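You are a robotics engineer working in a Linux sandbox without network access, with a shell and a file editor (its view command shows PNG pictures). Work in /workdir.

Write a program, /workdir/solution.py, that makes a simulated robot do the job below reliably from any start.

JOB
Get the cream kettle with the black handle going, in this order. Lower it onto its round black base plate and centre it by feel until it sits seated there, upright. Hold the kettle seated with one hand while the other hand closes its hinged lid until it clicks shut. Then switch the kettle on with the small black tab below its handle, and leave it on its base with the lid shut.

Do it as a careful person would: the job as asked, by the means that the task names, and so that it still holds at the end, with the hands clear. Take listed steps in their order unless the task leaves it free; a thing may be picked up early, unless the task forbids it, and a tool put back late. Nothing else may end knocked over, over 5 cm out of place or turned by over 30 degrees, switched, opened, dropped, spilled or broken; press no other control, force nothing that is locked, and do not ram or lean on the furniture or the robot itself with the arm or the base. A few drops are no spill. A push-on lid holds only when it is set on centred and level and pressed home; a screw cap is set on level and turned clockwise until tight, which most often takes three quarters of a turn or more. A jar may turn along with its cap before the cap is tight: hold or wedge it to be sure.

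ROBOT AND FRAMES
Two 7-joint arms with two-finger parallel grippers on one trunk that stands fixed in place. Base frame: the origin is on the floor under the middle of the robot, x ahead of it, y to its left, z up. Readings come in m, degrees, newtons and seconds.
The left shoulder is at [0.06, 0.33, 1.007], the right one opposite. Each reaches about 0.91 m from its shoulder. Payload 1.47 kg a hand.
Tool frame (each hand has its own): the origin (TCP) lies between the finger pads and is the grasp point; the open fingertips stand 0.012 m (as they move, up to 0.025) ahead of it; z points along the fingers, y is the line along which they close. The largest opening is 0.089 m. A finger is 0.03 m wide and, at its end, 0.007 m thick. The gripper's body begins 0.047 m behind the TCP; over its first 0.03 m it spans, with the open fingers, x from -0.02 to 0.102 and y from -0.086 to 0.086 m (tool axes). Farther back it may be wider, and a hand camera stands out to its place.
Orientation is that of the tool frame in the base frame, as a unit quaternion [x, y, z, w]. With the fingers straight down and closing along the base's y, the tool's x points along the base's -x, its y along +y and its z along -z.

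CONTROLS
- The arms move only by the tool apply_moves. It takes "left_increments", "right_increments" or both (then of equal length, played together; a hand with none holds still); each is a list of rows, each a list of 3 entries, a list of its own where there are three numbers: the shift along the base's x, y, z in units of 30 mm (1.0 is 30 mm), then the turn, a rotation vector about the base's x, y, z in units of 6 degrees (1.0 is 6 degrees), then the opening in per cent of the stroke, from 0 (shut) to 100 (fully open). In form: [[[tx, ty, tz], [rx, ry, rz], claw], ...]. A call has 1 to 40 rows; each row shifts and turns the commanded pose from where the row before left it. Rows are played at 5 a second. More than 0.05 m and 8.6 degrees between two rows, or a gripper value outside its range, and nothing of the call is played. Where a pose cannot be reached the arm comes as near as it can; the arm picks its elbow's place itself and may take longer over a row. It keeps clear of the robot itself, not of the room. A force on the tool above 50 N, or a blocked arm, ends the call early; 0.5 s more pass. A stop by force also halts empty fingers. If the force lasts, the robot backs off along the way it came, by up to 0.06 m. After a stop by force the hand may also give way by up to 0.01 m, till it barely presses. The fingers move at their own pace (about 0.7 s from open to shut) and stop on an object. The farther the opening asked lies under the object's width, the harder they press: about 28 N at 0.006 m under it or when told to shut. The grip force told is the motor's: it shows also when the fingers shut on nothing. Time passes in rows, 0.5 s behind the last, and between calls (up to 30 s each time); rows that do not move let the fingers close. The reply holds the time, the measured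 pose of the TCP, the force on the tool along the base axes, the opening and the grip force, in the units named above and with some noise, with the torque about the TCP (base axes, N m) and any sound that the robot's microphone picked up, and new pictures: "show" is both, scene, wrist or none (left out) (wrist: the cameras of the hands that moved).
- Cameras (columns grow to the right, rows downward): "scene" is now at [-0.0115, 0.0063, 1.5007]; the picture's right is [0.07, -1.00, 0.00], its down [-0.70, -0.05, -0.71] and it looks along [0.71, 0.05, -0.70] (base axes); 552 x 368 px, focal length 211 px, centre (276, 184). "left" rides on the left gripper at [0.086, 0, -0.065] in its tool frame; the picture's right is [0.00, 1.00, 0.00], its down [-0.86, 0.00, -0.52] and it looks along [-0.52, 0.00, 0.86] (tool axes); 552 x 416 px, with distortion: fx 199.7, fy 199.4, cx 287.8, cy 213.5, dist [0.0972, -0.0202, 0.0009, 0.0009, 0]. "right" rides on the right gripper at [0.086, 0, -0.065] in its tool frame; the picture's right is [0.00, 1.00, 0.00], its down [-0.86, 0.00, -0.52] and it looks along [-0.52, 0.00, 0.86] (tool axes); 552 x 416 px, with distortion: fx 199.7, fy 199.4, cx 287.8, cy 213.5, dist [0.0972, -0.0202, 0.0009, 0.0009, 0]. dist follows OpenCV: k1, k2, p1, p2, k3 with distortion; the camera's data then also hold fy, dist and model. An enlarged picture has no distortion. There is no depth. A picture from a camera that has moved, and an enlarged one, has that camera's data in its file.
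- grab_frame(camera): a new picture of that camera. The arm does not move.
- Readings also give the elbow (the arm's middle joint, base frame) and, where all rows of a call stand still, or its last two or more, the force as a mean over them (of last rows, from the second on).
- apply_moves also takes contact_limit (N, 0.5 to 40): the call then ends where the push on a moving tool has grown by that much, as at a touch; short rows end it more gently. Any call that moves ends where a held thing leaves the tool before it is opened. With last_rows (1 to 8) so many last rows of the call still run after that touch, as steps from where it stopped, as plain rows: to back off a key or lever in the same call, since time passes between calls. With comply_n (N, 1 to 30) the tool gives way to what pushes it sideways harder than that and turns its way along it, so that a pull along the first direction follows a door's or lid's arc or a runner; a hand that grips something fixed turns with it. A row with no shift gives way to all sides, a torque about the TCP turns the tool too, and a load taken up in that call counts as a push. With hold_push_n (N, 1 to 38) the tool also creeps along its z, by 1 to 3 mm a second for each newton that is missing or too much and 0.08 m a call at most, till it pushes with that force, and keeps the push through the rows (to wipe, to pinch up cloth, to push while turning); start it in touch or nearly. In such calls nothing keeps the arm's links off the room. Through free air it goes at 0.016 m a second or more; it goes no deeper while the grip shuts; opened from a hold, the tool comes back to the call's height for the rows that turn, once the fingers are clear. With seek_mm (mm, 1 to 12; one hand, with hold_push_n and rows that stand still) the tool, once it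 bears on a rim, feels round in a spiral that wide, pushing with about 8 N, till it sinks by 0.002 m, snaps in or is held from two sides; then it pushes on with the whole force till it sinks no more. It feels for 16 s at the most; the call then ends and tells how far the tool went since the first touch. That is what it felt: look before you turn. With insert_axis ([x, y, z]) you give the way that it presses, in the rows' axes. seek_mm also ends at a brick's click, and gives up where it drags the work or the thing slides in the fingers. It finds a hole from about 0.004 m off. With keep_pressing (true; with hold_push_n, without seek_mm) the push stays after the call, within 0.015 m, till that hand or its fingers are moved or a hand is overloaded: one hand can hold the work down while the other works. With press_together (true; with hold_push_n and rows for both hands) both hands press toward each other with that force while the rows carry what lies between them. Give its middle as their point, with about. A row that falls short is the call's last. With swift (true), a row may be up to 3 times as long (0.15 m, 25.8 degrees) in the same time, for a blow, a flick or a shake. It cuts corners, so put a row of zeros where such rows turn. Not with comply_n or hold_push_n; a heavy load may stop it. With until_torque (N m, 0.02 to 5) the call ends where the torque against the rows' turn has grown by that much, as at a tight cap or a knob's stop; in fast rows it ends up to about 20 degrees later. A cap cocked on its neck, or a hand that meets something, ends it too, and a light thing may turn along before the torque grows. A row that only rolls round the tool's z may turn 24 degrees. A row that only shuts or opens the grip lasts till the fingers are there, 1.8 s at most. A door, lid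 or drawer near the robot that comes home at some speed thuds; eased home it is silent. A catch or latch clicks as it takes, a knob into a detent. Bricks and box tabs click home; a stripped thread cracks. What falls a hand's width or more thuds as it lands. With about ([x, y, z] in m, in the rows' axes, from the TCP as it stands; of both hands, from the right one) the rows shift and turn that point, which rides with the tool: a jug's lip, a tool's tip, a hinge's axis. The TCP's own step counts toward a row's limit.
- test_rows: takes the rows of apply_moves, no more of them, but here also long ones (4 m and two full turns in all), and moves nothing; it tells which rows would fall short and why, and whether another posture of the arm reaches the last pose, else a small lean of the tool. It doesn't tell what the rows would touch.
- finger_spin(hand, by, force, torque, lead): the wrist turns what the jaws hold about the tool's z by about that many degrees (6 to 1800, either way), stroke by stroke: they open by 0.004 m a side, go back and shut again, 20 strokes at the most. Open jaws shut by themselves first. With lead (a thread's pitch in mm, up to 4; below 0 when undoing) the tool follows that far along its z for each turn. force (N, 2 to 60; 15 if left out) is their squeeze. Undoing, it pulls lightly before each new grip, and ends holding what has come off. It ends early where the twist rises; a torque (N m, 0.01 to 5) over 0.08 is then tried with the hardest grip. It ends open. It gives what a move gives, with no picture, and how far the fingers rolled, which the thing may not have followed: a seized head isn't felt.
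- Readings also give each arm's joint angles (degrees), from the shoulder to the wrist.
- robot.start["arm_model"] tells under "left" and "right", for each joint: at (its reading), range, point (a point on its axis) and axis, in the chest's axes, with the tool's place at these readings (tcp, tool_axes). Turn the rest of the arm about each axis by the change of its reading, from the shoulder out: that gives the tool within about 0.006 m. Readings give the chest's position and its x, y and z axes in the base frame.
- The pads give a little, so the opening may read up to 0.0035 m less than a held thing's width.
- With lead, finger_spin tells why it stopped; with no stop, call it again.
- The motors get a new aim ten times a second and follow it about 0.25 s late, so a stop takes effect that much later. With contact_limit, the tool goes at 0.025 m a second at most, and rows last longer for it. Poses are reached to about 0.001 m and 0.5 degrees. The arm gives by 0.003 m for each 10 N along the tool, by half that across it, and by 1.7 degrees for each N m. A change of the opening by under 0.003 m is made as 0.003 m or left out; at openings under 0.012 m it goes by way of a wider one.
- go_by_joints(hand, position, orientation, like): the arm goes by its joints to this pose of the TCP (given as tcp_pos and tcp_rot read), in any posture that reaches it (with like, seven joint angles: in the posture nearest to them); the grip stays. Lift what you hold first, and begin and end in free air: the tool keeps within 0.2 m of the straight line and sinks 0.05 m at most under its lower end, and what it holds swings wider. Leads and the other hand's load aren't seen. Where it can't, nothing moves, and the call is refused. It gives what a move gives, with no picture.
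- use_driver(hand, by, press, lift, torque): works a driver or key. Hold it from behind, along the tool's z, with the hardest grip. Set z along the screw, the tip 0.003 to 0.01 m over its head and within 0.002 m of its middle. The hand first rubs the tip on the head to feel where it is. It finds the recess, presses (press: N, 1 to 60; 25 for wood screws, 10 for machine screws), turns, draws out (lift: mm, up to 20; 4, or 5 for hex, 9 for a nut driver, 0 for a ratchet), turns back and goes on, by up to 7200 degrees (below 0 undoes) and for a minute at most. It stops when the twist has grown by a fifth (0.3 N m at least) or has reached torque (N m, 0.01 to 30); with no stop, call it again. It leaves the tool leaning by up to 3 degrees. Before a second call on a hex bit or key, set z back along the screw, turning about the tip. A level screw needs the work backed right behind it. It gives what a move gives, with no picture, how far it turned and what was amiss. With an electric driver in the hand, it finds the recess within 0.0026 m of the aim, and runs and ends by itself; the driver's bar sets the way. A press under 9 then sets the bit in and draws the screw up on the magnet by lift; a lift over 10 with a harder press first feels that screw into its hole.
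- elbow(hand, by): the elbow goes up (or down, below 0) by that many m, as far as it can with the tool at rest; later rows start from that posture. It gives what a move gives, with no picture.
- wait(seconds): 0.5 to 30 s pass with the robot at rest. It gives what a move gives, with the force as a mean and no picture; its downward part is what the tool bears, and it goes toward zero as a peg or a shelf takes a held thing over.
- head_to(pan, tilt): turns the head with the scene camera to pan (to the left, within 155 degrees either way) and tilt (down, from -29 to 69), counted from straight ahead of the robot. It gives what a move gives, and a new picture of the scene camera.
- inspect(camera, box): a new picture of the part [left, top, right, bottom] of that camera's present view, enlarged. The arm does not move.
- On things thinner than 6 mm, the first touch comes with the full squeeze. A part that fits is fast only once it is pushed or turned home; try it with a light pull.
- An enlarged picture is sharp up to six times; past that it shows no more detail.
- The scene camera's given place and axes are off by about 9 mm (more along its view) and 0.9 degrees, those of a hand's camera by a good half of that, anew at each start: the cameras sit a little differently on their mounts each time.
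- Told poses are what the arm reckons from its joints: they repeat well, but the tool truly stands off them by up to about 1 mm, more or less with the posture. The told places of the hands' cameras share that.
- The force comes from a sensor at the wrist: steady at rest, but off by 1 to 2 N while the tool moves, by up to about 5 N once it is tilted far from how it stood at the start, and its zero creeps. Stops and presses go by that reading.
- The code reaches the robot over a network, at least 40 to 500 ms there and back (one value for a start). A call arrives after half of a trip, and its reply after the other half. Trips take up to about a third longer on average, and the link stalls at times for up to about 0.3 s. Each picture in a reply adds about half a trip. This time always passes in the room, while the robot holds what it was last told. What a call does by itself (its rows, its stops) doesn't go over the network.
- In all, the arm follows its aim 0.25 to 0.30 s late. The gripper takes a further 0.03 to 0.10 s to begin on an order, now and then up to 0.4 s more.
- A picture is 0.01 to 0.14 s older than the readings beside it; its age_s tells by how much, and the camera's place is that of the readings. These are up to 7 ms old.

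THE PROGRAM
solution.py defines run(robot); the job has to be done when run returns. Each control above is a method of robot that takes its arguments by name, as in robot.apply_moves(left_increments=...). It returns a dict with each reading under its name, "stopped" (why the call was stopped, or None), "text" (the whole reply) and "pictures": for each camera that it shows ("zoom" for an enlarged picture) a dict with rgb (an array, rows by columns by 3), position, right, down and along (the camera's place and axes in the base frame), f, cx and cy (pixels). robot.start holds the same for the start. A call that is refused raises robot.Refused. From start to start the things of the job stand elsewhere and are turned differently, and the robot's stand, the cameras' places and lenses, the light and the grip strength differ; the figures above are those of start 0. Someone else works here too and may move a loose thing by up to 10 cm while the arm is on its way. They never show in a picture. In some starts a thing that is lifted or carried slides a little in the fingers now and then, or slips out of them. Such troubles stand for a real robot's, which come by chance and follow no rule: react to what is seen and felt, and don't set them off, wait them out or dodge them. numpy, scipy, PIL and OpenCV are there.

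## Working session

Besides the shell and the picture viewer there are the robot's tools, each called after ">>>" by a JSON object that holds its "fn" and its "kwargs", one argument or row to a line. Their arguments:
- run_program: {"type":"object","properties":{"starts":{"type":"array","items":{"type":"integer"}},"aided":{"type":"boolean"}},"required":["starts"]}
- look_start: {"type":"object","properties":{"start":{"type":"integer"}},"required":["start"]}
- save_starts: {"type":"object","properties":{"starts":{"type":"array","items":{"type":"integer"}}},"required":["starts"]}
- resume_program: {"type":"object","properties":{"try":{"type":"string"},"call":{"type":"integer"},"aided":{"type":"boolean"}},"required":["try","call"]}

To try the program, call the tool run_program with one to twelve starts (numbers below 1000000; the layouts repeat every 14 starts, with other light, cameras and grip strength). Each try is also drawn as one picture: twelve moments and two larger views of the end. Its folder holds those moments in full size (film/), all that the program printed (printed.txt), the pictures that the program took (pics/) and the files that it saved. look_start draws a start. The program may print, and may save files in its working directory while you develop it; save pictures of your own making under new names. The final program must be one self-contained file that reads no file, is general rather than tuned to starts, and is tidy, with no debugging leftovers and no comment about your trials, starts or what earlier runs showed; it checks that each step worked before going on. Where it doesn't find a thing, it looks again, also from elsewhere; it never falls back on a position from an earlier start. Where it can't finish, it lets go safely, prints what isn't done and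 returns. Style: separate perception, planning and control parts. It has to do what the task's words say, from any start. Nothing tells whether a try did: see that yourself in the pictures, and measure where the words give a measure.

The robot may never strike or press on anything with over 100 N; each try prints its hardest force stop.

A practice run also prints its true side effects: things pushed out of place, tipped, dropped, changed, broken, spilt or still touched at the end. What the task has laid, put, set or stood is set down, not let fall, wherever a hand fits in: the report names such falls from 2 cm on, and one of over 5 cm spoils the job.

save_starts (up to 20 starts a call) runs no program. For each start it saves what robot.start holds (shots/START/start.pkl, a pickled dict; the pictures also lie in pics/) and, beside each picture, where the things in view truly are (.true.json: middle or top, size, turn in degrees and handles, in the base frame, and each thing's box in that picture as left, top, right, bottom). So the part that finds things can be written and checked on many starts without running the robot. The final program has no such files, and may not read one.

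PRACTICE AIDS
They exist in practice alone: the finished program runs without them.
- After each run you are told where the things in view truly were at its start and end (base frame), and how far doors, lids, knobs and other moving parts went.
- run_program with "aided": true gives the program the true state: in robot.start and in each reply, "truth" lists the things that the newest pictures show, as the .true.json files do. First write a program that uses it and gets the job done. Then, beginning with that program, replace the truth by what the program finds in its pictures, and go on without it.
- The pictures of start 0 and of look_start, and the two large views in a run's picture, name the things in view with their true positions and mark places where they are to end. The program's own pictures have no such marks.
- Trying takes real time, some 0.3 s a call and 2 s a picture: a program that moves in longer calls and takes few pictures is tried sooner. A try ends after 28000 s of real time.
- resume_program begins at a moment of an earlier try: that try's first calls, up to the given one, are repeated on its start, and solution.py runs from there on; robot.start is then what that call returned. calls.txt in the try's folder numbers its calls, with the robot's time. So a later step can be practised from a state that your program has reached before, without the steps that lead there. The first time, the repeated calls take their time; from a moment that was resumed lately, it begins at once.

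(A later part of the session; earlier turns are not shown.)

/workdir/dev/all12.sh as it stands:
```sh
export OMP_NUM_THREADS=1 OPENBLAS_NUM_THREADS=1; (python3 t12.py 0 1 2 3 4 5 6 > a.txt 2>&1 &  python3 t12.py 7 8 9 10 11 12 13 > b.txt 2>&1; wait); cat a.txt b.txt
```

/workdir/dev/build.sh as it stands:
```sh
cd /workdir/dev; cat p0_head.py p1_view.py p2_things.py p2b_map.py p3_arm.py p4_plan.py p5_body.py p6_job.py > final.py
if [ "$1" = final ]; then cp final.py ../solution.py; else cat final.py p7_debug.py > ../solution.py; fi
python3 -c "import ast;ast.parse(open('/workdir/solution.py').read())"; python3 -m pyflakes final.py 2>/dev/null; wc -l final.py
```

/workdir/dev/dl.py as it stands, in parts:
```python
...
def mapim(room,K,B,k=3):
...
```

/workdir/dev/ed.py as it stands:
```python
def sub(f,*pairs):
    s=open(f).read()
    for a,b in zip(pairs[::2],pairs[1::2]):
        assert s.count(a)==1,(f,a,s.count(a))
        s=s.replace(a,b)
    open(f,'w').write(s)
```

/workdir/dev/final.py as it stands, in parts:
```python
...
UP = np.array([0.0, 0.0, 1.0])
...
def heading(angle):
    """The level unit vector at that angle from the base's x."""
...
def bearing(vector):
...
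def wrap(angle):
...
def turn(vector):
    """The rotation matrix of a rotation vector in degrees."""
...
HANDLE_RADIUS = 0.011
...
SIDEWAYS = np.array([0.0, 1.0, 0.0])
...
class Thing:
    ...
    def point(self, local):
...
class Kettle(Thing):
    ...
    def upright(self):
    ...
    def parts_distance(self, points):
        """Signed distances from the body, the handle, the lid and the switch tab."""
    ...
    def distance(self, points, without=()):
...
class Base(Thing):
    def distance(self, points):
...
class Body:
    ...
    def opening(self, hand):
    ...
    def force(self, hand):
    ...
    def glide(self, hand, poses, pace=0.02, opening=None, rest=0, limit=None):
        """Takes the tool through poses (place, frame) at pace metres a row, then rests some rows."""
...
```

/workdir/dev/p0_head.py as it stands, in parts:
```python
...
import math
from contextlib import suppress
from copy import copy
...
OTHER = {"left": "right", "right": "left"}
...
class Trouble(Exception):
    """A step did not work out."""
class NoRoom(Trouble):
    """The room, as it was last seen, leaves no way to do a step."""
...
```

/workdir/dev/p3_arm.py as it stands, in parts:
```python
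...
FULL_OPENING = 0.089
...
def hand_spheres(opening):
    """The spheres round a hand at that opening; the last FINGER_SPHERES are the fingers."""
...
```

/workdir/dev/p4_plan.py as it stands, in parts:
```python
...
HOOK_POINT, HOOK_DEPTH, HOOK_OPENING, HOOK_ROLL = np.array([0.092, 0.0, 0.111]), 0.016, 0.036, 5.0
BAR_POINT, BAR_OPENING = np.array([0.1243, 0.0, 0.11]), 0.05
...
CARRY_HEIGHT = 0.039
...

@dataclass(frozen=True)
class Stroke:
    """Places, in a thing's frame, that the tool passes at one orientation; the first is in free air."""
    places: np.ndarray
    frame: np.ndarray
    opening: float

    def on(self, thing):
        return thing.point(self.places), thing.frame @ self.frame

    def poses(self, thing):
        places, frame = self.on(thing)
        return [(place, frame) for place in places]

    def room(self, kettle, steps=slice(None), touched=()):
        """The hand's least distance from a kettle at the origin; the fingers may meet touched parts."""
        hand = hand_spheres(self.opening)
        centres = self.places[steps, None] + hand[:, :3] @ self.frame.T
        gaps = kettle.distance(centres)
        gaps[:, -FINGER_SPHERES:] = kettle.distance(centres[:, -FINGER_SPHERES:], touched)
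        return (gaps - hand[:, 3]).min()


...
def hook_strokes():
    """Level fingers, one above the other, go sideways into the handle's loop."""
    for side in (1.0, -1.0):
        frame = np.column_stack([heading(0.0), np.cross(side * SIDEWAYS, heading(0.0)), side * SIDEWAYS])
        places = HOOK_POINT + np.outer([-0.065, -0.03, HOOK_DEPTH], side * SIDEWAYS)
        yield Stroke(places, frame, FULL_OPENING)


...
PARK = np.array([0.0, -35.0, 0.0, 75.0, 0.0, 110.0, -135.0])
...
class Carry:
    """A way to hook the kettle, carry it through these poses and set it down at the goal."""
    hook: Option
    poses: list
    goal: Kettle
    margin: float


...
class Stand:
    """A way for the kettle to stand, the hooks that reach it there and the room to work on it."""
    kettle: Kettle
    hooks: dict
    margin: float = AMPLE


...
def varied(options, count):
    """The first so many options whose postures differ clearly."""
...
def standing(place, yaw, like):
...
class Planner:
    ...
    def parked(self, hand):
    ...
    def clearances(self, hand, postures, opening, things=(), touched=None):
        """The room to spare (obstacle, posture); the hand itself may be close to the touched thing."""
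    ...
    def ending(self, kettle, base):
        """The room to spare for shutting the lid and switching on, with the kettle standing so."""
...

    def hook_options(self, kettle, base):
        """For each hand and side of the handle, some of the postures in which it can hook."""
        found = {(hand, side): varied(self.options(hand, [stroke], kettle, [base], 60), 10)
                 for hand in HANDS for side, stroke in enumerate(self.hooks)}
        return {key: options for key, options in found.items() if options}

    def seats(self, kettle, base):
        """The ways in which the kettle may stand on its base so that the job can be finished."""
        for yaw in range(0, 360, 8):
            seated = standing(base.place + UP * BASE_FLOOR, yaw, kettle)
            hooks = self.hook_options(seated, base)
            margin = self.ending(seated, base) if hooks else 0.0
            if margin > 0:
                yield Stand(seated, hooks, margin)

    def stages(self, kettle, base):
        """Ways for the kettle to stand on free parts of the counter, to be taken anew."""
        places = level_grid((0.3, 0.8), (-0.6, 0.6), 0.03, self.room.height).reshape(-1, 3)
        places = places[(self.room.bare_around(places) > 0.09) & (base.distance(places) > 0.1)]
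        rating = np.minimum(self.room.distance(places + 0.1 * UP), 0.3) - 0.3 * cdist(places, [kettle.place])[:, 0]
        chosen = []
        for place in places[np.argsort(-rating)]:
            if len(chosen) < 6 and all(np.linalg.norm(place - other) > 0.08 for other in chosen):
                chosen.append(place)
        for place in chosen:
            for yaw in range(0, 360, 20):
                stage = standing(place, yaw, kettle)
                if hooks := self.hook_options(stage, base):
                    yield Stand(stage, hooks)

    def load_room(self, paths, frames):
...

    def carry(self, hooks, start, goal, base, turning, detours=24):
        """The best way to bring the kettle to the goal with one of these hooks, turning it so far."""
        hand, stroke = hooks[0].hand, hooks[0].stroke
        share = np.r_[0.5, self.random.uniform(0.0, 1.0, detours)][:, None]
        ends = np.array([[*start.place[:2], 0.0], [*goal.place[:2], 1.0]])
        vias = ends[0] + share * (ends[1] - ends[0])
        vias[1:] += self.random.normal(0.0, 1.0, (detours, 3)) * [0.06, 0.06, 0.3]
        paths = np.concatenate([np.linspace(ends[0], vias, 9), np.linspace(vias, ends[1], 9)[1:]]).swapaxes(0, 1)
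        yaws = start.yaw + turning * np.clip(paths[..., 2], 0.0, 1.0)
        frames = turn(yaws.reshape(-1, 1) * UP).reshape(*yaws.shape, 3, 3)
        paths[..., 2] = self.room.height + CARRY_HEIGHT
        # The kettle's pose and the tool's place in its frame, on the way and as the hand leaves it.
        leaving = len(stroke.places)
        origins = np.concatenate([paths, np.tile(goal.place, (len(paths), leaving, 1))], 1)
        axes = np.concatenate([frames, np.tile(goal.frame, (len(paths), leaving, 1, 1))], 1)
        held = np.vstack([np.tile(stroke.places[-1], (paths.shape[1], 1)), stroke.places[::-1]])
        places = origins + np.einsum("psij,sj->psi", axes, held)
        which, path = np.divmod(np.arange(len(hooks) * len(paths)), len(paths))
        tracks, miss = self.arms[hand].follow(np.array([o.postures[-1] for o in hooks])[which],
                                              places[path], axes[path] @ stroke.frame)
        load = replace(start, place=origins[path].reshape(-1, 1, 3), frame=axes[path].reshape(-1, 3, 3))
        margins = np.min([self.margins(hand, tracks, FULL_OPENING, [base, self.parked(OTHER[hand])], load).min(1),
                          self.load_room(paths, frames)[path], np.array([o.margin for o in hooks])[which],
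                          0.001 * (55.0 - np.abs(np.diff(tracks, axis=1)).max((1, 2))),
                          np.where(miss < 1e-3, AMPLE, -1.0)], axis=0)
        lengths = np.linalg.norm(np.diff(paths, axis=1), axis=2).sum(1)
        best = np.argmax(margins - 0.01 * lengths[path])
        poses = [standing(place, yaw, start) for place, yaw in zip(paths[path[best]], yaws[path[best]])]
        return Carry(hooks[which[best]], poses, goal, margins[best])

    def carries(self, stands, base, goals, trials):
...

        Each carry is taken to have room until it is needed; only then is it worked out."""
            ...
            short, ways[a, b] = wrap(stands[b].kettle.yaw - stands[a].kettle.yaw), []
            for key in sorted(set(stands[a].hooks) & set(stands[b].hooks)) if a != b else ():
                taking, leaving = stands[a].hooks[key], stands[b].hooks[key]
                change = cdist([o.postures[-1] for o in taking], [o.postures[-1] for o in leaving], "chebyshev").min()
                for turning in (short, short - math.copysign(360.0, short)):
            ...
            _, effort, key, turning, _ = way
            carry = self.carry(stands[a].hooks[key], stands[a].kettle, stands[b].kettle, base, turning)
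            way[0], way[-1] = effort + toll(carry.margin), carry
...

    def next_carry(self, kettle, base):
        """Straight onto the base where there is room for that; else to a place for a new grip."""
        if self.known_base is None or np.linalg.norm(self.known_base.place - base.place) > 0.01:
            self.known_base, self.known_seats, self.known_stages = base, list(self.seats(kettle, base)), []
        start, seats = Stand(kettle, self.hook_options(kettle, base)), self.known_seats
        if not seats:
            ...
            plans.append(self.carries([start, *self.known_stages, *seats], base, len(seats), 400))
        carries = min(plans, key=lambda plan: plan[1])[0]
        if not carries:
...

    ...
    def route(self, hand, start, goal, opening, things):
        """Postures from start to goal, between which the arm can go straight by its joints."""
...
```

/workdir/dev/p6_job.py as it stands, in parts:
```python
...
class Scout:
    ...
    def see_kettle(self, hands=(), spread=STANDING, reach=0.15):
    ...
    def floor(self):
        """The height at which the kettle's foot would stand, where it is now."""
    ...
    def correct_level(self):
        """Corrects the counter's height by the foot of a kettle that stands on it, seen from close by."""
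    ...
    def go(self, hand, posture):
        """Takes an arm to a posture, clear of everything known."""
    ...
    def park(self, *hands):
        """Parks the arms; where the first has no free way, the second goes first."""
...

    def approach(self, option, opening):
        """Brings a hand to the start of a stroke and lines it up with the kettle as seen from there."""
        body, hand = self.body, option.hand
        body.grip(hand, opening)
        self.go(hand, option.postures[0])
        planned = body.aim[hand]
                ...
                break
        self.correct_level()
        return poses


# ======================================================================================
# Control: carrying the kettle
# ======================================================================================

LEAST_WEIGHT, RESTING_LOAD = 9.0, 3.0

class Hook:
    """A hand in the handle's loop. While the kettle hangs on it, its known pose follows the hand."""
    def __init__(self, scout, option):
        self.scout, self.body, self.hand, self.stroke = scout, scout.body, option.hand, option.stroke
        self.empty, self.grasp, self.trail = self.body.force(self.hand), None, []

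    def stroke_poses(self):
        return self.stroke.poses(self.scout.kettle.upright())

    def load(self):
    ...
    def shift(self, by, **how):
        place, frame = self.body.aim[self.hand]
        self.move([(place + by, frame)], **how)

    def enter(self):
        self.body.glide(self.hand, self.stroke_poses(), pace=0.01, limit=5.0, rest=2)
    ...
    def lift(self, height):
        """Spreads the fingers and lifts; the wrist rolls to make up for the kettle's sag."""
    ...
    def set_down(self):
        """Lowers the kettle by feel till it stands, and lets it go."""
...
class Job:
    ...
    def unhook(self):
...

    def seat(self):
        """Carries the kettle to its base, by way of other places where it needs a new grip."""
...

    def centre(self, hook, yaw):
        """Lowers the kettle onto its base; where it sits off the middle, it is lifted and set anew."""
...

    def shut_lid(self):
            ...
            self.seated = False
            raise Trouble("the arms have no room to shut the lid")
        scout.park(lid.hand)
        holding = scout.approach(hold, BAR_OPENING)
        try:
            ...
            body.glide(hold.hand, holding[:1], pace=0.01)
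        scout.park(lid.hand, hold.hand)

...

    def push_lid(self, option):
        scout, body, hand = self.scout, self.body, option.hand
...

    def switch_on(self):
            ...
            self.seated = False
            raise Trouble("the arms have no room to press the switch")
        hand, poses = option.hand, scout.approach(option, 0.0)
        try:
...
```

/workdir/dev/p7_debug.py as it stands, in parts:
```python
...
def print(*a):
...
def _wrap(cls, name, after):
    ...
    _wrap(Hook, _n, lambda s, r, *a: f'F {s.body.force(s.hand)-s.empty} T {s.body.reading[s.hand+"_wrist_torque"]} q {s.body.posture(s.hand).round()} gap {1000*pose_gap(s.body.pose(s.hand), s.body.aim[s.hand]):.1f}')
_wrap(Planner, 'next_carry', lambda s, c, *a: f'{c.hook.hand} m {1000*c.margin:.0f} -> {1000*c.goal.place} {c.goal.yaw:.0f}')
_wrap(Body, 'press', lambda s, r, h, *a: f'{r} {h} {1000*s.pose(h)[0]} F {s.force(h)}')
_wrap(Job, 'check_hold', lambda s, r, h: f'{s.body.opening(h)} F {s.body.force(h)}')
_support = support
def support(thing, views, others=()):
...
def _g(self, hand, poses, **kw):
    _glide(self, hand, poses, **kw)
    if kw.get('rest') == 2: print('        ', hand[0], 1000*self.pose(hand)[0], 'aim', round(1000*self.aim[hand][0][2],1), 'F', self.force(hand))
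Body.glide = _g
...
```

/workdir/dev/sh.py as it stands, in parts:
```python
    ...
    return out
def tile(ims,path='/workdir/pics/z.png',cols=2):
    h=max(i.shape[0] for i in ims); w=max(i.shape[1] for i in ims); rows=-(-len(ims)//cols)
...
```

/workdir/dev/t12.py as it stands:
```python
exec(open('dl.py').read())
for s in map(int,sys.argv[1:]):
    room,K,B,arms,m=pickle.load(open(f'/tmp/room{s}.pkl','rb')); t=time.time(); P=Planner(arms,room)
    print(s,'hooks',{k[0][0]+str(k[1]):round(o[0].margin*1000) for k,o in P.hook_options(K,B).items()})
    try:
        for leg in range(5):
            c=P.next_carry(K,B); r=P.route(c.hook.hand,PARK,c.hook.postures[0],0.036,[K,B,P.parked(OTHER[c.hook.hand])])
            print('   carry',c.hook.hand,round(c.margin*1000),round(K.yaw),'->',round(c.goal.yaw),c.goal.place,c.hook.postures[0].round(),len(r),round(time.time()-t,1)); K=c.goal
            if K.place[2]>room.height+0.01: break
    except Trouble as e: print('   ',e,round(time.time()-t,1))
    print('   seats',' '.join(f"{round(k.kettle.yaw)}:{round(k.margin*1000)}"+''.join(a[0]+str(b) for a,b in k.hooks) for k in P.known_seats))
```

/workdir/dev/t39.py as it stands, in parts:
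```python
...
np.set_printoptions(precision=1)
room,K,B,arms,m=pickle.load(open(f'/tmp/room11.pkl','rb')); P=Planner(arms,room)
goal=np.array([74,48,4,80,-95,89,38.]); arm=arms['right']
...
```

```bash
cd /workdir/dev; python - <<'E'
from ed import sub
sub('p0_head.py','from contextlib import suppress','from contextlib import contextmanager, suppress')
sub('p4_plan.py','''@dataclass(frozen=True)
class Stroke:''','''@dataclass(frozen=True, eq=False)
class Stroke:''','''    opening: float

    def on(''','''    opening: float
    lifts: bool = False

    def on(''','yield Stroke(places, frame, FULL_OPENING)\n','yield Stroke(places, frame, FULL_OPENING, lifts=True)\n',
'''    """A way to hook the kettle, carry it through these poses and set it down at the goal."""
    hook: Option''','''    """A way to take the kettle by its handle, bring it through these poses and leave it at the goal."""
    grip: Option''',
'''    """A way for the kettle to stand, the hooks that reach it there and the room to work on it."""
    kettle: Kettle
    hooks: dict''','''    """A way for the kettle to stand, the grips that reach it there and the room to work on it."""
    kettle: Kettle
    grips: dict''',
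'''    def hook_options(self, kettle, base):
        """For each hand and side of the handle, some of the postures in which it can hook."""
        found = {(hand, side): varied(self.options(hand, [stroke], kettle, [base], 60), 10)
                 for hand in HANDS for side, stroke in enumerate(self.hooks)}
        return {key: options for key, options in found.items() if options}
''','''    def grips(self, kettle, base, holding=False):
        """For each hand and way to hook (or hold) the handle, some of the postures in which it can."""
        found = {}
        for hand in HANDS:
            options = self.options(hand, self.hooks, kettle, [base], 60)
            options += self.options(hand, self.holds, kettle, [base], 10) if holding else []
            for option in options:
                found.setdefault((hand, option.stroke), []).append(option)
        return {key: varied(options, 10) for key, options in found.items()}
''',
'''            hooks = self.hook_options(seated, base)
            margin = self.ending(seated, base) if hooks else 0.0
            if margin > 0:
                yield Stand(seated, hooks, margin)
''','''            grips = self.grips(seated, base)
            margin = self.ending(seated, base) if grips else 0.0
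            if margin > 0:
                yield Stand(seated, grips, margin)
''',
'''                if hooks := self.hook_options(stage, base):
                    yield Stand(stage, hooks)
''','''                if grips := self.grips(stage, base):
                    yield Stand(stage, grips)

    def swivels(self, kettle, base):
        """The kettle as it stands, and turned on the spot by a hand that holds its handle."""
        for angle in (0.0, -90.0, -65.0, -45.0, -25.0, 25.0, 45.0, 65.0, 90.0):
            turned = standing(kettle.place, kettle.yaw + angle, kettle)
            yield Stand(turned, self.grips(turned, base, holding=True))
''',
'''    def carry(self, hooks, start, goal, base, turning, detours=24):
        """The best way to bring the kettle to the goal with one of these hooks, turning it so far."""
        hand, stroke = hooks[0].hand, hooks[0].stroke
''','''    def carry(self, grips, start, goal, base, turning):
        """The best way to bring the kettle to the goal with one of these grips, turning it so far."""
        hand, stroke = grips[0].hand, grips[0].stroke
        detours, height = (24, self.room.height + CARRY_HEIGHT) if stroke.lifts else (0, start.place[2])
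''','paths[..., 2] = self.room.height + CARRY_HEIGHT','paths[..., 2] = height',
'np.arange(len(hooks) * len(paths))','np.arange(len(grips) * len(paths))','for o in hooks])[which],\n                                              places','for o in grips])[which],\n                                              places',
'np.array([o.margin for o in hooks])[which]','np.array([o.margin for o in grips])[which]','Carry(hooks[which[best]]','Carry(grips[which[best]]',
'''            for key in sorted(set(stands[a].hooks) & set(stands[b].hooks)) if a != b else ():
                taking, leaving = stands[a].hooks[key], stands[b].hooks[key]
''','''            for key in (key for key in stands[a].grips if key in stands[b].grips and a != b):
                taking, leaving = stands[a].grips[key], stands[b].grips[key]
''','self.carry(stands[a].hooks[key]','self.carry(stands[a].grips[key]',
'''        """Straight onto the base where there is room for that; else to a place for a new grip."""''','''        """Straight onto the base where there is room for that; else to a pose for a new grip."""''',
'Stand(kettle, self.hook_options(kettle, base))','Stand(kettle, self.grips(kettle, base))',
'''        carries = min(plans''','''        if plans[-1][1] > 4.0:
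            plans.append(self.carries([*self.swivels(kettle, base), *self.known_stages, *seats], base, len(seats), 400))
        carries = min(plans''')
s=open('p6_job.py').read()
a=s.index('    def seat(self):'); b=s.index('    def centre(')
s=s[:a]+'''    @contextmanager
    def holding(self, option):
        """A hand holds the handle's bar; afterwards it lets go and draws back."""
        body, hand = self.body, option.hand
        poses = self.scout.approach(option)
        try:
            body.glide(hand, poses, pace=0.01, limit=5.0)
            body.grip(hand, 0.0)
            self.check_hold(hand)
            yield
            self.check_hold(hand)
        finally:
            body.grip(hand, BAR_OPENING)
            self.scout.back_out(option)

    def check_hold(self, hand):
        if not 1.2 * HANDLE_RADIUS < self.body.opening(hand) < 3.0 * HANDLE_RADIUS:
            raise Trouble("the hand does not hold the handle")

    def seat(self):
        """Brings the kettle to its base, by way of other poses where it needs a new grip."""
        scout = self.scout
        for _ in range(7):
            carry = scout.planner.next_carry(scout.kettle.upright(), scout.base)
            scout.park(OTHER[carry.grip.hand])
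            if carry.grip.stroke.lifts:
                self.carry(carry)
            else:
                self.swivel(carry)
            if self.seated:
                return
            scout.see_kettle([carry.grip.hand])
        raise Trouble("the kettle did not get to its base")

    def swivel(self, carry):
        scout, grip = self.scout, carry.grip
        with self.holding(grip):
            for pose in carry.poses[2::2]:
                scout.kettle = standing(scout.kettle.place, pose.yaw, scout.kettle)
                self.body.glide(grip.hand, grip.stroke.poses(scout.kettle)[-1:], pace=0.005, limit=14.0)

    def carry(self, carry):
        scout = self.scout
        scout.approach(carry.grip, HOOK_OPENING)
        hook = self.hook = Hook(scout, carry.grip)
        hook.enter()
        hook.lift(scout.base.place[2] + CARRY_HEIGHT - scout.floor())
        hook.carry(carry.poses)
        if scout.base.distance(carry.goal.place) < 0:
            self.centre(hook, carry.goal.yaw)
        else:
            hook.set_down()
        self.unhook()

'''+s[b:]
a=s.index('        holding = scout.approach(hold'); b=s.index('    def push_lid')
s=s[:a]+'''        with self.holding(hold):
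            self.push_lid(lid)
        scout.park(hold.hand, lid.hand)

'''+s[b:]
open('p6_job.py','w').write(s)
sub('p6_job.py','''    def approach(self, option, opening):''','''    def approach(self, option, opening=None):''',
'''        body.grip(hand, opening)
        self.go(hand, option.postures[0])''','''        body.grip(hand, opening or option.stroke.opening)
        self.go(hand, option.postures[0])''','scout.approach(option, 0.0)','scout.approach(option)',
'''        self.correct_level()
        return poses
''','''        self.correct_level()
        return poses

    def back_out(self, option, **how):
        """Draws a hand straight back till it is as far from the kettle as at the start of its stroke."""
        place, frame = self.body.aim[option.hand]
        depth = (place - option.stroke.poses(self.kettle.upright())[0][0]) @ frame[:, 2]
        self.body.shift(option.hand, -max(0.0, depth) * frame[:, 2], pace=0.01, **how)
''',
'''        place, frame = self.body.aim[self.hand]
        depth = max(0.0, (place - self.stroke_poses()[0][0]) @ frame[:, 2])
        self.body.shift(self.hand, -depth * frame[:, 2], pace=0.01, limit=6.0, rest=2)
''','''        self.scout.back_out(self.option, limit=6.0, rest=2)
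''',
'self.hand, self.stroke = scout, scout.body, option.hand, option.stroke','self.hand, self.option = scout, scout.body, option.hand, option',
'return self.stroke.poses(self.scout','return self.option.stroke.poses(self.scout',
'scout.park(hold.hand, lid.hand)','scout.park(lid.hand, hold.hand)',
'raise Trouble("the arms have no room to shut the lid")','raise NoRoom("the arms have no room to shut the lid")',
'raise Trouble("the arms have no room to press the switch")','raise NoRoom("the arms have no room to press the switch")')
sub('p7_debug.py',"f'{c.hook.hand} m","f'{c.grip.hand} lifts {c.grip.stroke.lifts} m")
s=open('p7_debug.py').read().replace("_support = support","_wrap(Job, 'swivel', lambda s, r, c: f'F {s.body.force(c.grip.hand)}')\n_support = support").replace("if kw.get('rest') == 2:","if kw.get('rest') == 2 or kw.get('limit') == 14:")
open('p7_debug.py','w').write(s)
open('t12.py','w').write('''exec(open('dl.py').read())
for s in map(int,sys.argv[1:]):
    room,K,B,arms,m=pickle.load(open(f'/tmp/room{s}.pkl','rb')); t=time.time(); P=Planner(arms,room)
    print(s,'hooks',{k[0][0]+str(P.hooks.index(k[1])):round(o[0].margin*1000) for k,o in P.grips(K,B).items()})
    try:
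        for leg in range(6):
            c=P.next_carry(K,B); r=P.route(c.grip.hand,PARK,c.grip.postures[0],0.036,[K,B,P.parked(OTHER[c.grip.hand])])
            print('   carry' if c.grip.stroke.lifts else '   swivel',c.grip.hand,round(c.margin*1000),round(K.yaw),'->',round(c.goal.yaw),c.goal.place,c.grip.postures[0].round(),len(r),round(time.time()-t,1)); K=c.goal
            if K.place[2]>room.height+0.01: break
    except Trouble as e: print('   ',e,round(time.time()-t,1))
    print('   seats',' '.join(f"{round(k.kettle.yaw)}:{round(k.margin*1000)}"+''.join(a[0]+str(P.hooks.index(b)) for a,b in k.grips) for k in P.known_seats))
''')
E
bash build.sh; bash all12.sh | cut -c1-190
```

```text
1802 final.py
0 hooks {'l1': 25, 'r1': 25}
   carry right 25 172 -> 180 [0.54 0.   0.86] [ 21.   6.   5. 143. 120.  73. 116.] 3 4.7
   carry left 22 180 -> -136 [0.87 0.09 0.87] [ 56.  17. -56. 139.  99. 101. 123.] 3 5.0
   seats -144:25l0 -136:25l0 -128:25l0 -120:25l0 -112:25r0 -104:15l0r0
1 hooks {'r0': 25}
   swivel right 20 -43 -> -133 [ 0.54 -0.15  0.86] [ -14.   38.    5.   63.   37.  100. -117.] 4 36.3
   carry right 18 -133 -> 104 [ 0.62 -0.51  0.87] [-14.  60.   2.  57.  51. 140. 135.] 3 36.6
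   seats 104:19r1
2 hooks {'l0': 25, 'r0': 25}
   carry left 22 -87 -> -80 [0.68 0.27 0.88] [  41.   23.   32.  125. -109.   90.   53.] 4 4.2
   seats -128:25l0 -120:25l0 -112:25l0r0 -104:25l0r0 -96:25l0r0 -88:25l0r0 -80:25l0r0 -72:25l0r0 -64:25l0r0 -56:25l0r0 -48:14l0r0
3 hooks {'l1': 25}
   carry left 25 6 -> -40 [0.45 0.   0.86] [  7.  20.   1. 124. 102.  81. -55.] 3 7.5
   carry left 22 -40 -> -56 [0.67 0.26 0.88] [ 63.  62.  15.  55. -86. 123.  32.] 4 9.1
   seats -128:25l0 -120:25l0 -112:25l0r0 -104:25l0r0 -96:25l0r0 -88:25l0r0 -80:25l0r0 -72:25l0r0 -64:25l0r0 -56:25l0r0 -48:13l0r0
4 hooks {'l0': 25, 'r0': 25}
   carry left 22 -84 -> -80 [0.59 0.26 0.87] [  12.   33.   64.  132. -116.  107.   50.] 4 8.9
   seats -168:6l1r1 -160:20l1r1 -152:25l0 -144:25l0 -136:25l0 -128:25l0 -120:24l0r0 -112:25l0r0 -104:25l0r0 -96:25l0r0 -88:25l0r0 -80:25l0r0 -72:25l0r0 -64:25l0r0 -56:25l0r0 -48:25l0r0 -40:2
5 hooks {'l1': 18, 'r0': 25}
   carry right 25 -29 -> -40 [0.57 0.15 0.86] [ -0.  -2.   1. 153. 116.  77. -64.] 3 7.9
   carry left 22 -40 -> -104 [0.79 0.05 0.88] [ 37.  46.  22.  86. -94. 110.  41.] 3 8.2
   seats -144:25l0 -136:25l0r0 -128:25l0r0 -120:25l0r0 -112:25l0r0 -104:22l0r0 -96:7l0r0
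6 hooks {'l1': 25, 'r1': 25}
   carry left 22 96 -> 152 [0.73 0.07 0.87] [   4.  -19.   43.  166. -121.   64. -106.] 3 4.0
   seats 144:9l1r1 152:10l1r1 160:25l1r1 -152:25l0 -144:25l0 -136:25l0r0 -128:25l0r0 -120:25l0r0 -112:22l0r0
7 hooks {'l1': 25, 'l0': 22, 'r1': 25}
   carry left 19 176 -> -144 [0.69 0.2  0.87] [ 12.  20. -47. 131.  64. 121. 113.] 3 4.7
   seats 168:6l1r1 -144:25l0 -136:25l0 -128:25l0 -120:25l0r0 -112:25l0r0 -104:25l0r0 -96:25l0r0 -88:25l0r0 -80:25l0r0 -72:21l0r0
8 hooks {'l1': 20, 'r1': 25}
   carry left 20 108 -> 152 [0.69 0.   0.87] [  21.  -23.   46.  168.  -90.   72. -117.] 3 5.0
   seats 128:9l1 144:16l1r1 152:20l1r1 160:25r1 -152:25l0r0 -144:25l0r0 -136:25l0r0 -128:24l0r0 -120:25l0r0 -112:18l0r0 -104:3l0r0
9 hooks {'l0': 22, 'r0': 4}
   carry left 22 -59 -> -80 [0.54 0.21 0.86] [ 71.  32.   6. 105. -79. 104.  50.] 4 6.0
   carry right 22 -80 -> -120 [0.76 0.07 0.87] [  28.   23.   36.  126. -129.   78. -125.] 4 6.3
   seats -144:25l0 -136:25l0r0 -128:25l0r0 -120:24l0r0 -112:15l0r0
10 hooks {'l1': 23, 'l0': 25, 'r0': 25}
   carry right 22 -59 -> -104 [0.65 0.15 0.88] [  18.  -21.   42.  165. -147.   57.  -94.] 4 5.0
   seats 144:4l1r1 160:17l1r1 -144:25l0 -136:25l0r0 -128:25l0r0 -120:25l0r0 -112:25r0 -104:25l0r0 -96:14l0r0 -88:2l0r0
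11 hooks {}
   carry right 2 81 -> 60 [0.57 0.   0.86] [ 32. 100.  94.  86. 168. 126.  -4.] 3 13.1
   carry right 25 60 -> 120 [0.48 0.12 0.86] [ 62.  48.   2.  79. -89.  94.  37.] 4 15.0
   carry left 25 120 -> 180 [0.48 0.12 0.86] [  31.   -4.   40.  154.  -79.   93. -118.] 3 15.5
   carry left 22 180 -> -136 [0.8  0.04 0.88] [-41.   4.  22. 147.  73.  98. 119.] 3 15.8
   seats -144:25l0 -136:25l0r0 -128:25l0r0 -120:25l0r0 -112:25l0r0 -104:15l0r0
12 hooks {'l0': 25, 'r0': 25}
   carry right 22 -80 -> -120 [0.75 0.08 0.87] [  16.   20.   61.  140. -120.   92. -125.] 4 2.5
   seats -144:24l0 -136:25l0r0 -128:25l0r0 -120:25r0 -112:18l0r0 -104:3l0r0
13 hooks {'l0': 23, 'r0': 22}
   carry right 21 -65 -> -136 [0.75 0.02 0.88] [  24.  -20.   26.  168. -153.   58.  -96.] 3 4.0
   seats 128:5l1r1 136:24l1r1 144:24l1r1 -168:25l0 -160:25l0 -152:25l0 -144:24l0r0 -136:19l0r0 -128:6l0r0
```

```bash
cd /workdir/dev; cat > t41.py <<'E'
exec(open('dl.py').read())
room,K,B,arms,m=pickle.load(open(f'/tmp/room11.pkl','rb')); P=Planner(arms,room)
S=list(P.swivels(K,B))
def nm(k): 
    s=k[1]; z=s.frame[:,2]
    return k[0][0]+(f'H{P.hooks.index(s)}' if s.lifts else f'{bearing(z)%360:.0f}/{-math.degrees(math.asin(z[2])):.0f}')
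for s in S: print(round(s.kettle.yaw),' '.join(f'{nm(k)}:{1000*o[0].margin:.0f}' for k,o in s.grips.items()))
for s in S[1:]:
    for k in S[0].grips:
        if k in s.grips:
            c=P.carry(S[0].grips[k],K,s.kettle,B,wrap(s.kettle.yaw-K.yaw)); print(round(s.kettle.yaw),nm(k),round(1000*c.margin),end=' | ')
    print()
print(K.place, room.distance(K.point(np.array([[.124,0,.11]]))))
im=mapim(room,K,B,5); from PIL import Image; Image.fromarray(im).save('/workdir/pics/z.png')
E
python t41.py
```

```text
81 
-9 lH0:16 rH0:16 r105/45:13
16 
36 
56 
106 lH1:15 l210/28:25 l225/45:25 l240/28:25 l210/45:20 l255/45:25 l240/45:22 l210/12:17 l210/-0:17 l195/-0:12 l195/12:11 l195/28:8 l255/28:8 l195/45:2 l225/28:4 rH1:25 r255/45:25 r240/45:25 r240/28:25 r255/28:25
126 lH1:25 l165/45:25 l165/28:25 l165/12:25 l165/-0:25 l180/28:25 l180/45:25 l195/45:24 l255/45:25 l180/-0:21 l150/28:19 l180/12:20 l150/45:18 l150/12:18 l150/-0:18 l240/45:24 l225/28:21 l210/45:20 l255/28:15 l225/45:14 l255/-0:11 l255/12:9 l195/28:3 l195/12:7 rH1:25 r225/45:25 r240/45:25 r255/45:25 r210/45:25 r255/28:25 r255/-0:23 r255/12:22 r240/28:7
146 lH1:25 l120/45:25 l120/28:25 l135/45:25 l120/12:25 l135/28:25 l135/12:25 l150/28:25 l135/-0:25 l120/-0:25 l150/45:25 l150/-0:23 l165/45:24 l150/12:22 l255/45:25 l240/45:25 l255/28:25 l240/28:25 l225/45:25 l255/12:25 l255/-0:25 l240/12:22 l165/28:24 l180/45:12 l210/45:15 l240/-0:14 l195/45:7 l225/28:9 l195/28:3 r255/45:25 r195/45:25 r210/45:25 r240/45:25 r225/45:25 r240/28:25 r225/28:25 r255/28:25 r255/-0:24 r240/12:22 r255/12:22 r240/-0:13
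171 lH1:25 l105/45:25 l105/28:25 l105/12:25 l105/-0:25 l120/45:25 l120/28:21 l210/45:25 l255/45:25 l225/45:25 l240/45:25 l255/28:25 l225/28:25 l240/28:25 l195/45:25 l180/45:25 l255/12:25 l255/-0:25 l240/12:25 l240/-0:25 l120/-0:18 l135/45:25 l120/12:16 l150/45:13 l210/28:14 l195/28:14 l165/45:13 l150/28:10 l165/28:9 l225/12:5 l195/12:5 l195/-0:4 l135/12:5 rH1:25 r255/45:25 r255/28:25 r225/45:25 r240/45:25 r240/28:25 r180/45:25 r165/45:25 r195/45:25 r210/45:25 r195/28:25 r255/12:25 r150/45:25 r225/28:22 r225/12:18 r210/28:14 r225/-0:11 r255/-0:1








[0.49 0.14 0.86] [0.05]
```

View /workdir/pics/z.png

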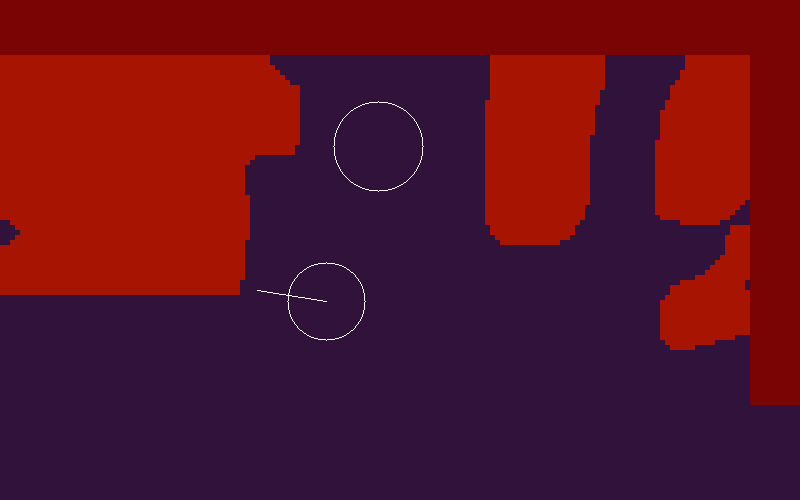

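```bash
cd /workdir/dev; cat > t42.py <<'E'
exec(open('dl.py').read())
np.set_printoptions(precision=0)
room,K,B,arms,m=pickle.load(open(f'/tmp/room11.pkl','rb')); P=Planner(arms,room)
def hook(side,skew,back=0.065):
    z=turn(UP*skew)@(side*SIDEWAYS); x=heading(skew)
    return Stroke(HOOK_POINT+np.outer([-back,-0.03,HOOK_DEPTH],z),np.column_stack([x,np.cross(z,x),z]),FULL_OPENING,True)
for skew in (-15,-10,0,10,15):
  s=hook(-1,skew); k0=Kettle(np.zeros(3))
  hs=hand_spheres(FULL_OPENING); c=s.places[-1]+hs[:,:3]@s.frame.T
  print(skew,'hand vs body',1000*(k0.parts_distance(c)['body']-hs[:,3]),'tab',1000*(k0.parts_distance(c)['tab']-hs[:,3]).min().round(3))
  for back in (0.065,0.05):
    s=hook(-1,skew,back)
    for yaw in (66,74,81):
      K2=standing(K.place,yaw,K)
      for h in HANDS:
        o=P.options(h,[s],K2,[B],200)
        if o: print('   ',back,yaw,h,len(o),o[0].postures[0],1000*P.clearances(h,o[0].postures,FULL_OPENING,[B,P.parked(OTHER[h])],K2).min(1))
E
python t42.py
```

```text
-15 hand vs body [ 81.  54.  50.  37.  32.  24.  27.  20.  25. 100. 103.  37.  22.  22.  15.   9.   9.   5.  -0.] tab 59.0
-10 hand vs body [ 74.  49.  45.  32.  27.  20.  24.  17.  19.  97. 102.  34.  19.  20.  14.  11.   7.   4.   1.] tab 60.0
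0 hand vs body [61. 37. 33. 22. 17. 13. 16.  9.  6. 89. 97. 27. 11. 15. 13. 13.  2.  3.  4.] tab 61.0
    0.065 81 left 1 [ -14.  -39.   42.  177. -166.   51.  -73.] [  1.   0.  17.  56. 241. 373.  86.]
    0.065 81 right 3 [ 32.  99.  93.  86. 169. 127.  -3.] [330.   4.  17. 115. 241.   3.  75.]
    0.05 81 left 3 [ -26.  -40.   56.  174. -166.   52.  -66.] [  4.   2.  17.  19. 241. 344.  86.]
    0.05 81 right 49 [ 75.  47.   1.  81. -94.  86.  38.] [344. 102.  17.  15. 241.  14.  86.]
10 hand vs body [47. 24. 20. 12.  7.  4.  8.  1. -8. 80. 91. 19.  4. 10. 11. 16. -3.  1.  6.] tab 63.0
    0.065 74 left 38 [ -17.  -36.   47.  174. -159.   51.  -77.] [  9.   9.  11.  53. 231. 362.  71.]
    0.065 74 right 55 [ 74.  44.   1.  86. -96.  84.  40.] [337. 108.  11.  21. 231.  11.  71.]
    0.065 81 left 41 [ -11.  -37.   49.  173. -140.   48.  -88.] [ 10.  10.  28.  50. 242. 340.  71.]
    0.065 81 right 56 [  74.   38.    2.   96. -102.   79.   45.] [321. 117.  28.  24. 242.   5.  71.]
    0.05 74 left 37 [ -17.  -31.   44.  171. -161.   54.  -80.] [ 23.  11.  11.  64. 231. 369.  71.]
    0.05 74 right 69 [ 74.  45.   0.  85. -97.  82.  40.] [338. 108.  11.  24. 231.  25.  71.]
    0.05 81 left 59 [ -21.  -38.   57.  170. -143.   47.  -83.] [ 15.  16.  28.  27. 242. 337.  71.]
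    0.05 81 right 58 [  73.   39.    1.   95. -103.   78.   45.] [323. 118.  28.  28. 242.  19.  71.]
15 hand vs body [ 39.  17.  13.   6.   1.   0.   3.  -3. -15.  75.  88.  15.  -1.   8.  10.  17.  -5.   0.   7.] tab 64.0
    0.065 74 left 41 [ -17.  -37.   52.  172. -146.   48.  -83.] [ 12.  13.  19.  42. 232. 344.  63.]
    0.065 74 right 59 [  74.   40.    1.   93. -101.   80.   44.] [326. 117.  19.  24. 232.  13.  63.]
    0.065 81 left 56 [ -12.  -36.   54.  171. -128.   48.  -95.] [ 20.  15.  28.  41. 243. 325.  63.]
    0.065 81 right 53 [  72.   34.    2.  102. -107.   75.   48.] [311. 119.  28.  31. 243.  17.  63.]
    0.05 74 left 49 [ -24.  -35.   57.  169. -149.   49.  -80.] [ 21.  18.  19.  34. 232. 344.  64.]
    0.05 74 right 71 [  72.   40.    0.   92. -101.   78.   44.] [328. 118.  19.  29. 232.  27.  63.]
    0.05 81 left 48 [ -21.  -37.   60.  168. -131.   46.  -90.] [ 27.  20.  28.  22. 243. 325.  63.]
    0.05 81 right 74 [  72.   35.    1.  100. -108.   74.   48.] [313. 121.  28.  35. 243.  29.  63.]
```

```bash
cd /workdir/dev; python - <<'E'
from ed import sub
sub('p4_plan.py','np.outer([-0.065, -0.03, HOOK_DEPTH]','np.outer([-0.05, -0.025, HOOK_DEPTH]')
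E
bash build.sh; bash all12.sh | grep -v seats| cut -c1-120
```

```text
1802 final.py
0 hooks {'l1': 25, 'r1': 25}
   carry right 25 172 -> 180 [0.54 0.   0.86] [ 24.   7.   4. 141. 122.  72. 116.] 3 5.0
   carry left 22 180 -> -144 [0.87 0.09 0.87] [ 76.  34. -76. 139. 111. 116. 127.] 3 5.4
1 hooks {'r0': 25}
   swivel right 20 -43 -> -133 [ 0.54 -0.15  0.86] [   8.   26.  -27.   84.   53.   92. -118.] 4 28.9
   carry right 17 -133 -> 104 [ 0.62 -0.51  0.87] [  0.  59. -23.  61.  63. 147. 126.] 5 29.3
2 hooks {'l0': 25, 'r0': 25}
   carry left 22 -87 -> -80 [0.68 0.27 0.88] [  39.   23.   32.  124. -111.   89.   53.] 4 4.1
3 hooks {'l1': 25}
   carry left 25 6 -> -40 [0.45 0.   0.86] [ 11.  20.  -0. 124. 104.  80. -55.] 3 7.8
   carry left 22 -40 -> -56 [0.67 0.26 0.88] [ 57.  62.  25.  59. -94. 126.  33.] 4 8.1
4 hooks {'l0': 25, 'r0': 25}
   carry left 22 -84 -> -80 [0.59 0.26 0.87] [ 90.  18. -23. 129. -99.  76.  58.] 4 9.9
5 hooks {'l1': 25, 'r0': 25}
   carry right 25 -29 -> -40 [0.57 0.15 0.86] [  3.  -0.  -0. 151. 118.  75. -65.] 3 8.1
   carry left 22 -40 -> -104 [0.79 0.05 0.88] [  22.   52.   44.   87. -108.  120.   39.] 4 8.4
6 hooks {'l1': 25, 'r1': 25}
   carry left 22 96 -> 152 [0.73 0.07 0.87] [  -9.  -20.   54.  164. -124.   61. -103.] 4 4.4
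7 hooks {'l1': 25, 'l0': 23, 'r1': 25}
   carry left 22 176 -> -136 [0.69 0.2  0.87] [ 17.  20. -50. 133.  66. 120. 113.] 4 5.4
8 hooks {'l1': 21, 'r1': 25}
   carry left 21 108 -> 152 [0.69 0.   0.87] [   1.  -31.   61.  167.  -90.   60. -115.] 4 5.0
9 hooks {'l0': 22, 'l1': 4, 'r0': 4}
   carry left 22 -59 -> -80 [0.54 0.21 0.86] [ 69.  32.   6. 107. -80. 103.  50.] 4 6.0
   carry right 22 -80 -> -120 [0.76 0.07 0.87] [  30.   23.   32.  124. -129.   76. -125.] 4 6.2
10 hooks {'l1': 25, 'l0': 25, 'r0': 25}
   carry right 22 -59 -> -104 [0.65 0.15 0.88] [  23.  -16.   34.  163. -150.   59.  -97.] 4 4.7
11 hooks {'l1': 2, 'r1': 14}
   carry right 15 81 -> 100 [ 0.63 -0.06  0.86] [  39.   65.   59.   84. -136.  115.   27.] 4 7.9
   carry left 25 100 -> 140 [ 0.54 -0.12  0.86] [  25.   20.   28.  127. -119.   80. -125.] 4 8.3
   carry left 22 140 -> -136 [0.8  0.04 0.88] [ 18.  48.  -8.  80.  77. 115. 139.] 3 9.5
12 hooks {'l0': 25, 'r0': 25}
   carry right 22 -80 -> -120 [0.75 0.08 0.87] [  15.   21.   61.  138. -122.   91. -125.] 3 2.4
13 hooks {'l0': 25, 'r0': 24}
   carry right 22 -65 -> -136 [0.75 0.02 0.88] [   9.  -20.   40.  164. -154.   57.  -92.] 4 4.2
```

>>> {"fn": "run_program", "kwargs": {
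  "starts": [25,15,39,29],
  "aided": true
}}

```text
start 25: the program ran to its end; ended at 506 s after 287 calls; force stops 0; side effects: none; picture: runs/023_start25/film.png
truly, at the start (base frame, m): kettle middle [0.496, 0.174, 0.958], turned 81.0 degrees; kettle base top [0.799, 0.039, 0.877], turned -177.0 degrees; kettle lid middle [0.499, 0.196, 1.116], turned to 82.0 degrees (shut 0.0, open 82.0); microwave power dial middle [0.511, 0.376, 1.054], turned to 180.0 degrees (shut 0.0, open 180.0)
truly, at the end (base frame, m): kettle middle [0.778, 0.017, 0.974], turned -134.0 degrees; kettle lid middle [0.798, 0.037, 1.075], turned to -0.0 degrees (shut 0.0, open 82.0); kettle switch middle [0.694, 0.068, 0.889], turned to 14.0 degrees (shut 0.0, open 14.0); microwave power dial middle [0.511, 0.376, 1.054], turned to 180.0 degrees (shut 0.0, open 180.0)
truly, parts that move: kettle lid turns from 0 (shut) to 82 (open) degrees: 82 at the start, -0 to 82 on the way, -0 at the end; microwave power dial turns from 0 (shut) to 180 (open) degrees: 180 at the start, 180 to 180 on the way, 180 at the end; coffee machine lid turns from 0 (shut) to 100 (open) degrees: -0 at the start, -0 to -0 on the way, -0 at the end; kettle switch turns from 0 (shut) to 14 (open) degrees: 0 at the start, 0 to 14 on the way, 14 at the end; microwave timer dial turns from 0 (shut) to 300 (open) degrees: 0 at the start, 0 to 0 on the way, 0 at the end; microwave door turns from 0 (shut) to 100 (open) degrees: 0 at the start, 0 to 0 on the way, 0 at the end; microwave turntable turns from 0 (shut) to 90 (open) degrees: 0 at the start, 0 to 0 on the way, 0 at the end
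The kettle is on its base, shut and switched on.

start 15: the program ran to its end; ended at 511 s after 289 calls; force stops 0; side effects: none; picture: runs/023_start15/film.png
truly, at the start (base frame, m): kettle middle [0.56, -0.17, 0.958], turned -43.0 degrees; kettle base top [0.622, -0.51, 0.877], turned 54.0 degrees; kettle lid middle [0.577, -0.185, 1.116], turned to 82.0 degrees (shut 0.0, open 82.0); kettle switch middle [0.512, -0.257, 0.882], turned to 0.0 degrees (shut 0.0, open 14.0); coffee machine lid middle [0.451, -0.691, 1.166], turned to -0.0 degrees (shut 0.0, open 100.0); coffee machine middle [0.447, -0.687, 1.007], turned -135.0 degrees; coffee jug middle [0.404, -0.644, 0.966], turned 135.0 degrees; coffee machine switch middle [0.323, -0.645, 0.878], turned to -7.0 degrees (shut -7.0, open 7.0); tea towel middle [0.218, -0.53, 0.863], its own corners [[0.086, -0.554, 0.861], [0.09, -0.559, 0.863], [0.095, -0.553, 0.864], [0.094, -0.549, 0.866]], 27% lying open; kettle base middle [0.622, -0.51, 0.871], turned 54.0 degrees
truly, at the end (base frame, m): kettle middle [0.617, -0.481, 0.974], turned 102.0 degrees; kettle lid middle [0.622, -0.508, 1.075], turned to -0.0 degrees (shut 0.0, open 82.0); kettle switch middle [0.705, -0.438, 0.889], turned to 14.0 degrees (shut 0.0, open 14.0)
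truly, parts that move: kettle lid turns from 0 (shut) to 82 (open) degrees: 82 at the start, 0 to 82 on the way, -0 at the end; kettle switch turns from 0 (shut) to 14 (open) degrees: 0 at the start, 0 to 14 on the way, 14 at the end; coffee machine lid turns from 0 (shut) to 100 (open) degrees: -0 at the start, -0 to -0 on the way, -0 at the end; coffee machine switch turns from -7 (shut) to 7 (open) degrees: -7 at the start, -7 to -7 on the way, -7 at the end; microwave power dial turns from 0 (shut) to 180 (open) degrees: 180 at the start, 180 to 180 on the way, 180 at the end; microwave timer dial turns from 0 (shut) to 300 (open) degrees: 0 at the start, 0 to 0 on the way, 0 at the end; microwave door turns from 0 (shut) to 100 (open) degrees: 0 at the start, 0 to 0 on the way, 0 at the end; microwave turntable turns from 0 (shut) to 90 (open) degrees: 0 at the start, 0 to 0 on the way, 0 at the end
Setback: the left arm took another posture.
The kettle is on its base, shut and switched on.

start 39: the program ran to its end; ended at 499 s after 299 calls; force stops 0; side effects: none; picture: runs/023_start39/film.png
truly, at the start (base frame, m): kettle middle [0.496, 0.174, 0.958], turned 81.0 degrees; kettle base top [0.799, 0.039, 0.877], turned -177.0 degrees; kettle lid middle [0.499, 0.196, 1.116], turned to 82.0 degrees (shut 0.0, open 82.0); microwave power dial middle [0.511, 0.376, 1.054], turned to 180.0 degrees (shut 0.0, open 180.0); coffee machine lid middle [0.758, -0.27, 1.166], turned to -0.0 degrees (shut 0.0, open 100.0)
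truly, at the end (base frame, m): kettle middle [0.776, 0.018, 0.974], turned -134.0 degrees; kettle lid middle [0.796, 0.038, 1.075], turned to -0.0 degrees (shut 0.0, open 82.0); kettle switch middle [0.692, 0.068, 0.889], turned to 14.0 degrees (shut 0.0, open 14.0); microwave power dial middle [0.511, 0.376, 1.054], turned to 180.0 degrees (shut 0.0, open 180.0)
truly, parts that move: kettle lid turns from 0 (shut) to 82 (open) degrees: 82 at the start, -0 to 82 on the way, -0 at the end; microwave power dial turns from 0 (shut) to 180 (open) degrees: 180 at the start, 180 to 180 on the way, 180 at the end; coffee machine lid turns from 0 (shut) to 100 (open) degrees: -0 at the start, -0 to -0 on the way, -0 at the end; kettle switch turns from 0 (shut) to 14 (open) degrees: 0 at the start, 0 to 14 on the way, 14 at the end; microwave timer dial turns from 0 (shut) to 300 (open) degrees: 0 at the start, 0 to 0 on the way, 0 at the end; microwave door turns from 0 (shut) to 100 (open) degrees: 0 at the start, 0 to 0 on the way, 0 at the end; microwave turntable turns from 0 (shut) to 90 (open) degrees: 0 at the start, 0 to 0 on the way, 0 at the end; coffee machine switch turns from -7 (shut) to 7 (open) degrees: -7 at the start, -7 to -7 on the way, -7 at the end
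Setback: the left arm has no free way.
The kettle is on its base, shut and switched on.

start 29: the program ran to its end; ended at 479 s after 231 calls; force stops 0; side effects: none; picture: runs/023_start29/film.png
truly, at the start (base frame, m): kettle middle [0.56, -0.17, 0.958], turned -43.0 degrees; kettle base top [0.622, -0.51, 0.877], turned 54.0 degrees; kettle lid middle [0.577, -0.185, 1.116], turned to 82.0 degrees (shut 0.0, open 82.0); kettle switch middle [0.512, -0.257, 0.882], turned to 0.0 degrees (shut 0.0, open 14.0); coffee machine lid middle [0.451, -0.691, 1.166], turned to -0.0 degrees (shut 0.0, open 100.0); coffee jug middle [0.404, -0.644, 0.966], turned 135.0 degrees; tea towel middle [0.218, -0.53, 0.863], its own corners [[0.086, -0.554, 0.861], [0.09, -0.559, 0.863], [0.095, -0.553, 0.864], [0.094, -0.549, 0.866]], 27% lying open
truly, at the end (base frame, m): kettle middle [0.617, -0.481, 0.974], turned 103.0 degrees; kettle lid middle [0.622, -0.508, 1.075], turned to -0.0 degrees (shut 0.0, open 82.0); kettle switch middle [0.704, -0.436, 0.889], turned to 14.0 degrees (shut 0.0, open 14.0)
truly, parts that move: kettle lid turns from 0 (shut) to 82 (open) degrees: 82 at the start, -0 to 82 on the way, -0 at the end; kettle switch turns from 0 (shut) to 14 (open) degrees: 0 at the start, 0 to 14 on the way, 14 at the end; coffee machine lid turns from 0 (shut) to 100 (open) degrees: -0 at the start, -0 to -0 on the way, -0 at the end; microwave power dial turns from 0 (shut) to 180 (open) degrees: 180 at the start, 180 to 180 on the way, 180 at the end; microwave timer dial turns from 0 (shut) to 300 (open) degrees: 0 at the start, 0 to 0 on the way, 0 at the end; coffee machine switch turns from -7 (shut) to 7 (open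) degrees: -7 at the start, -7 to -7 on the way, -7 at the end; microwave door turns from 0 (shut) to 100 (open) degrees: 0 at the start, 0 to 0 on the way, 0 at the end; microwave turntable turns from 0 (shut) to 90 (open) degrees: 0 at the start, 0 to 0 on the way, 0 at the end
The kettle is on its base, shut and switched on.
```

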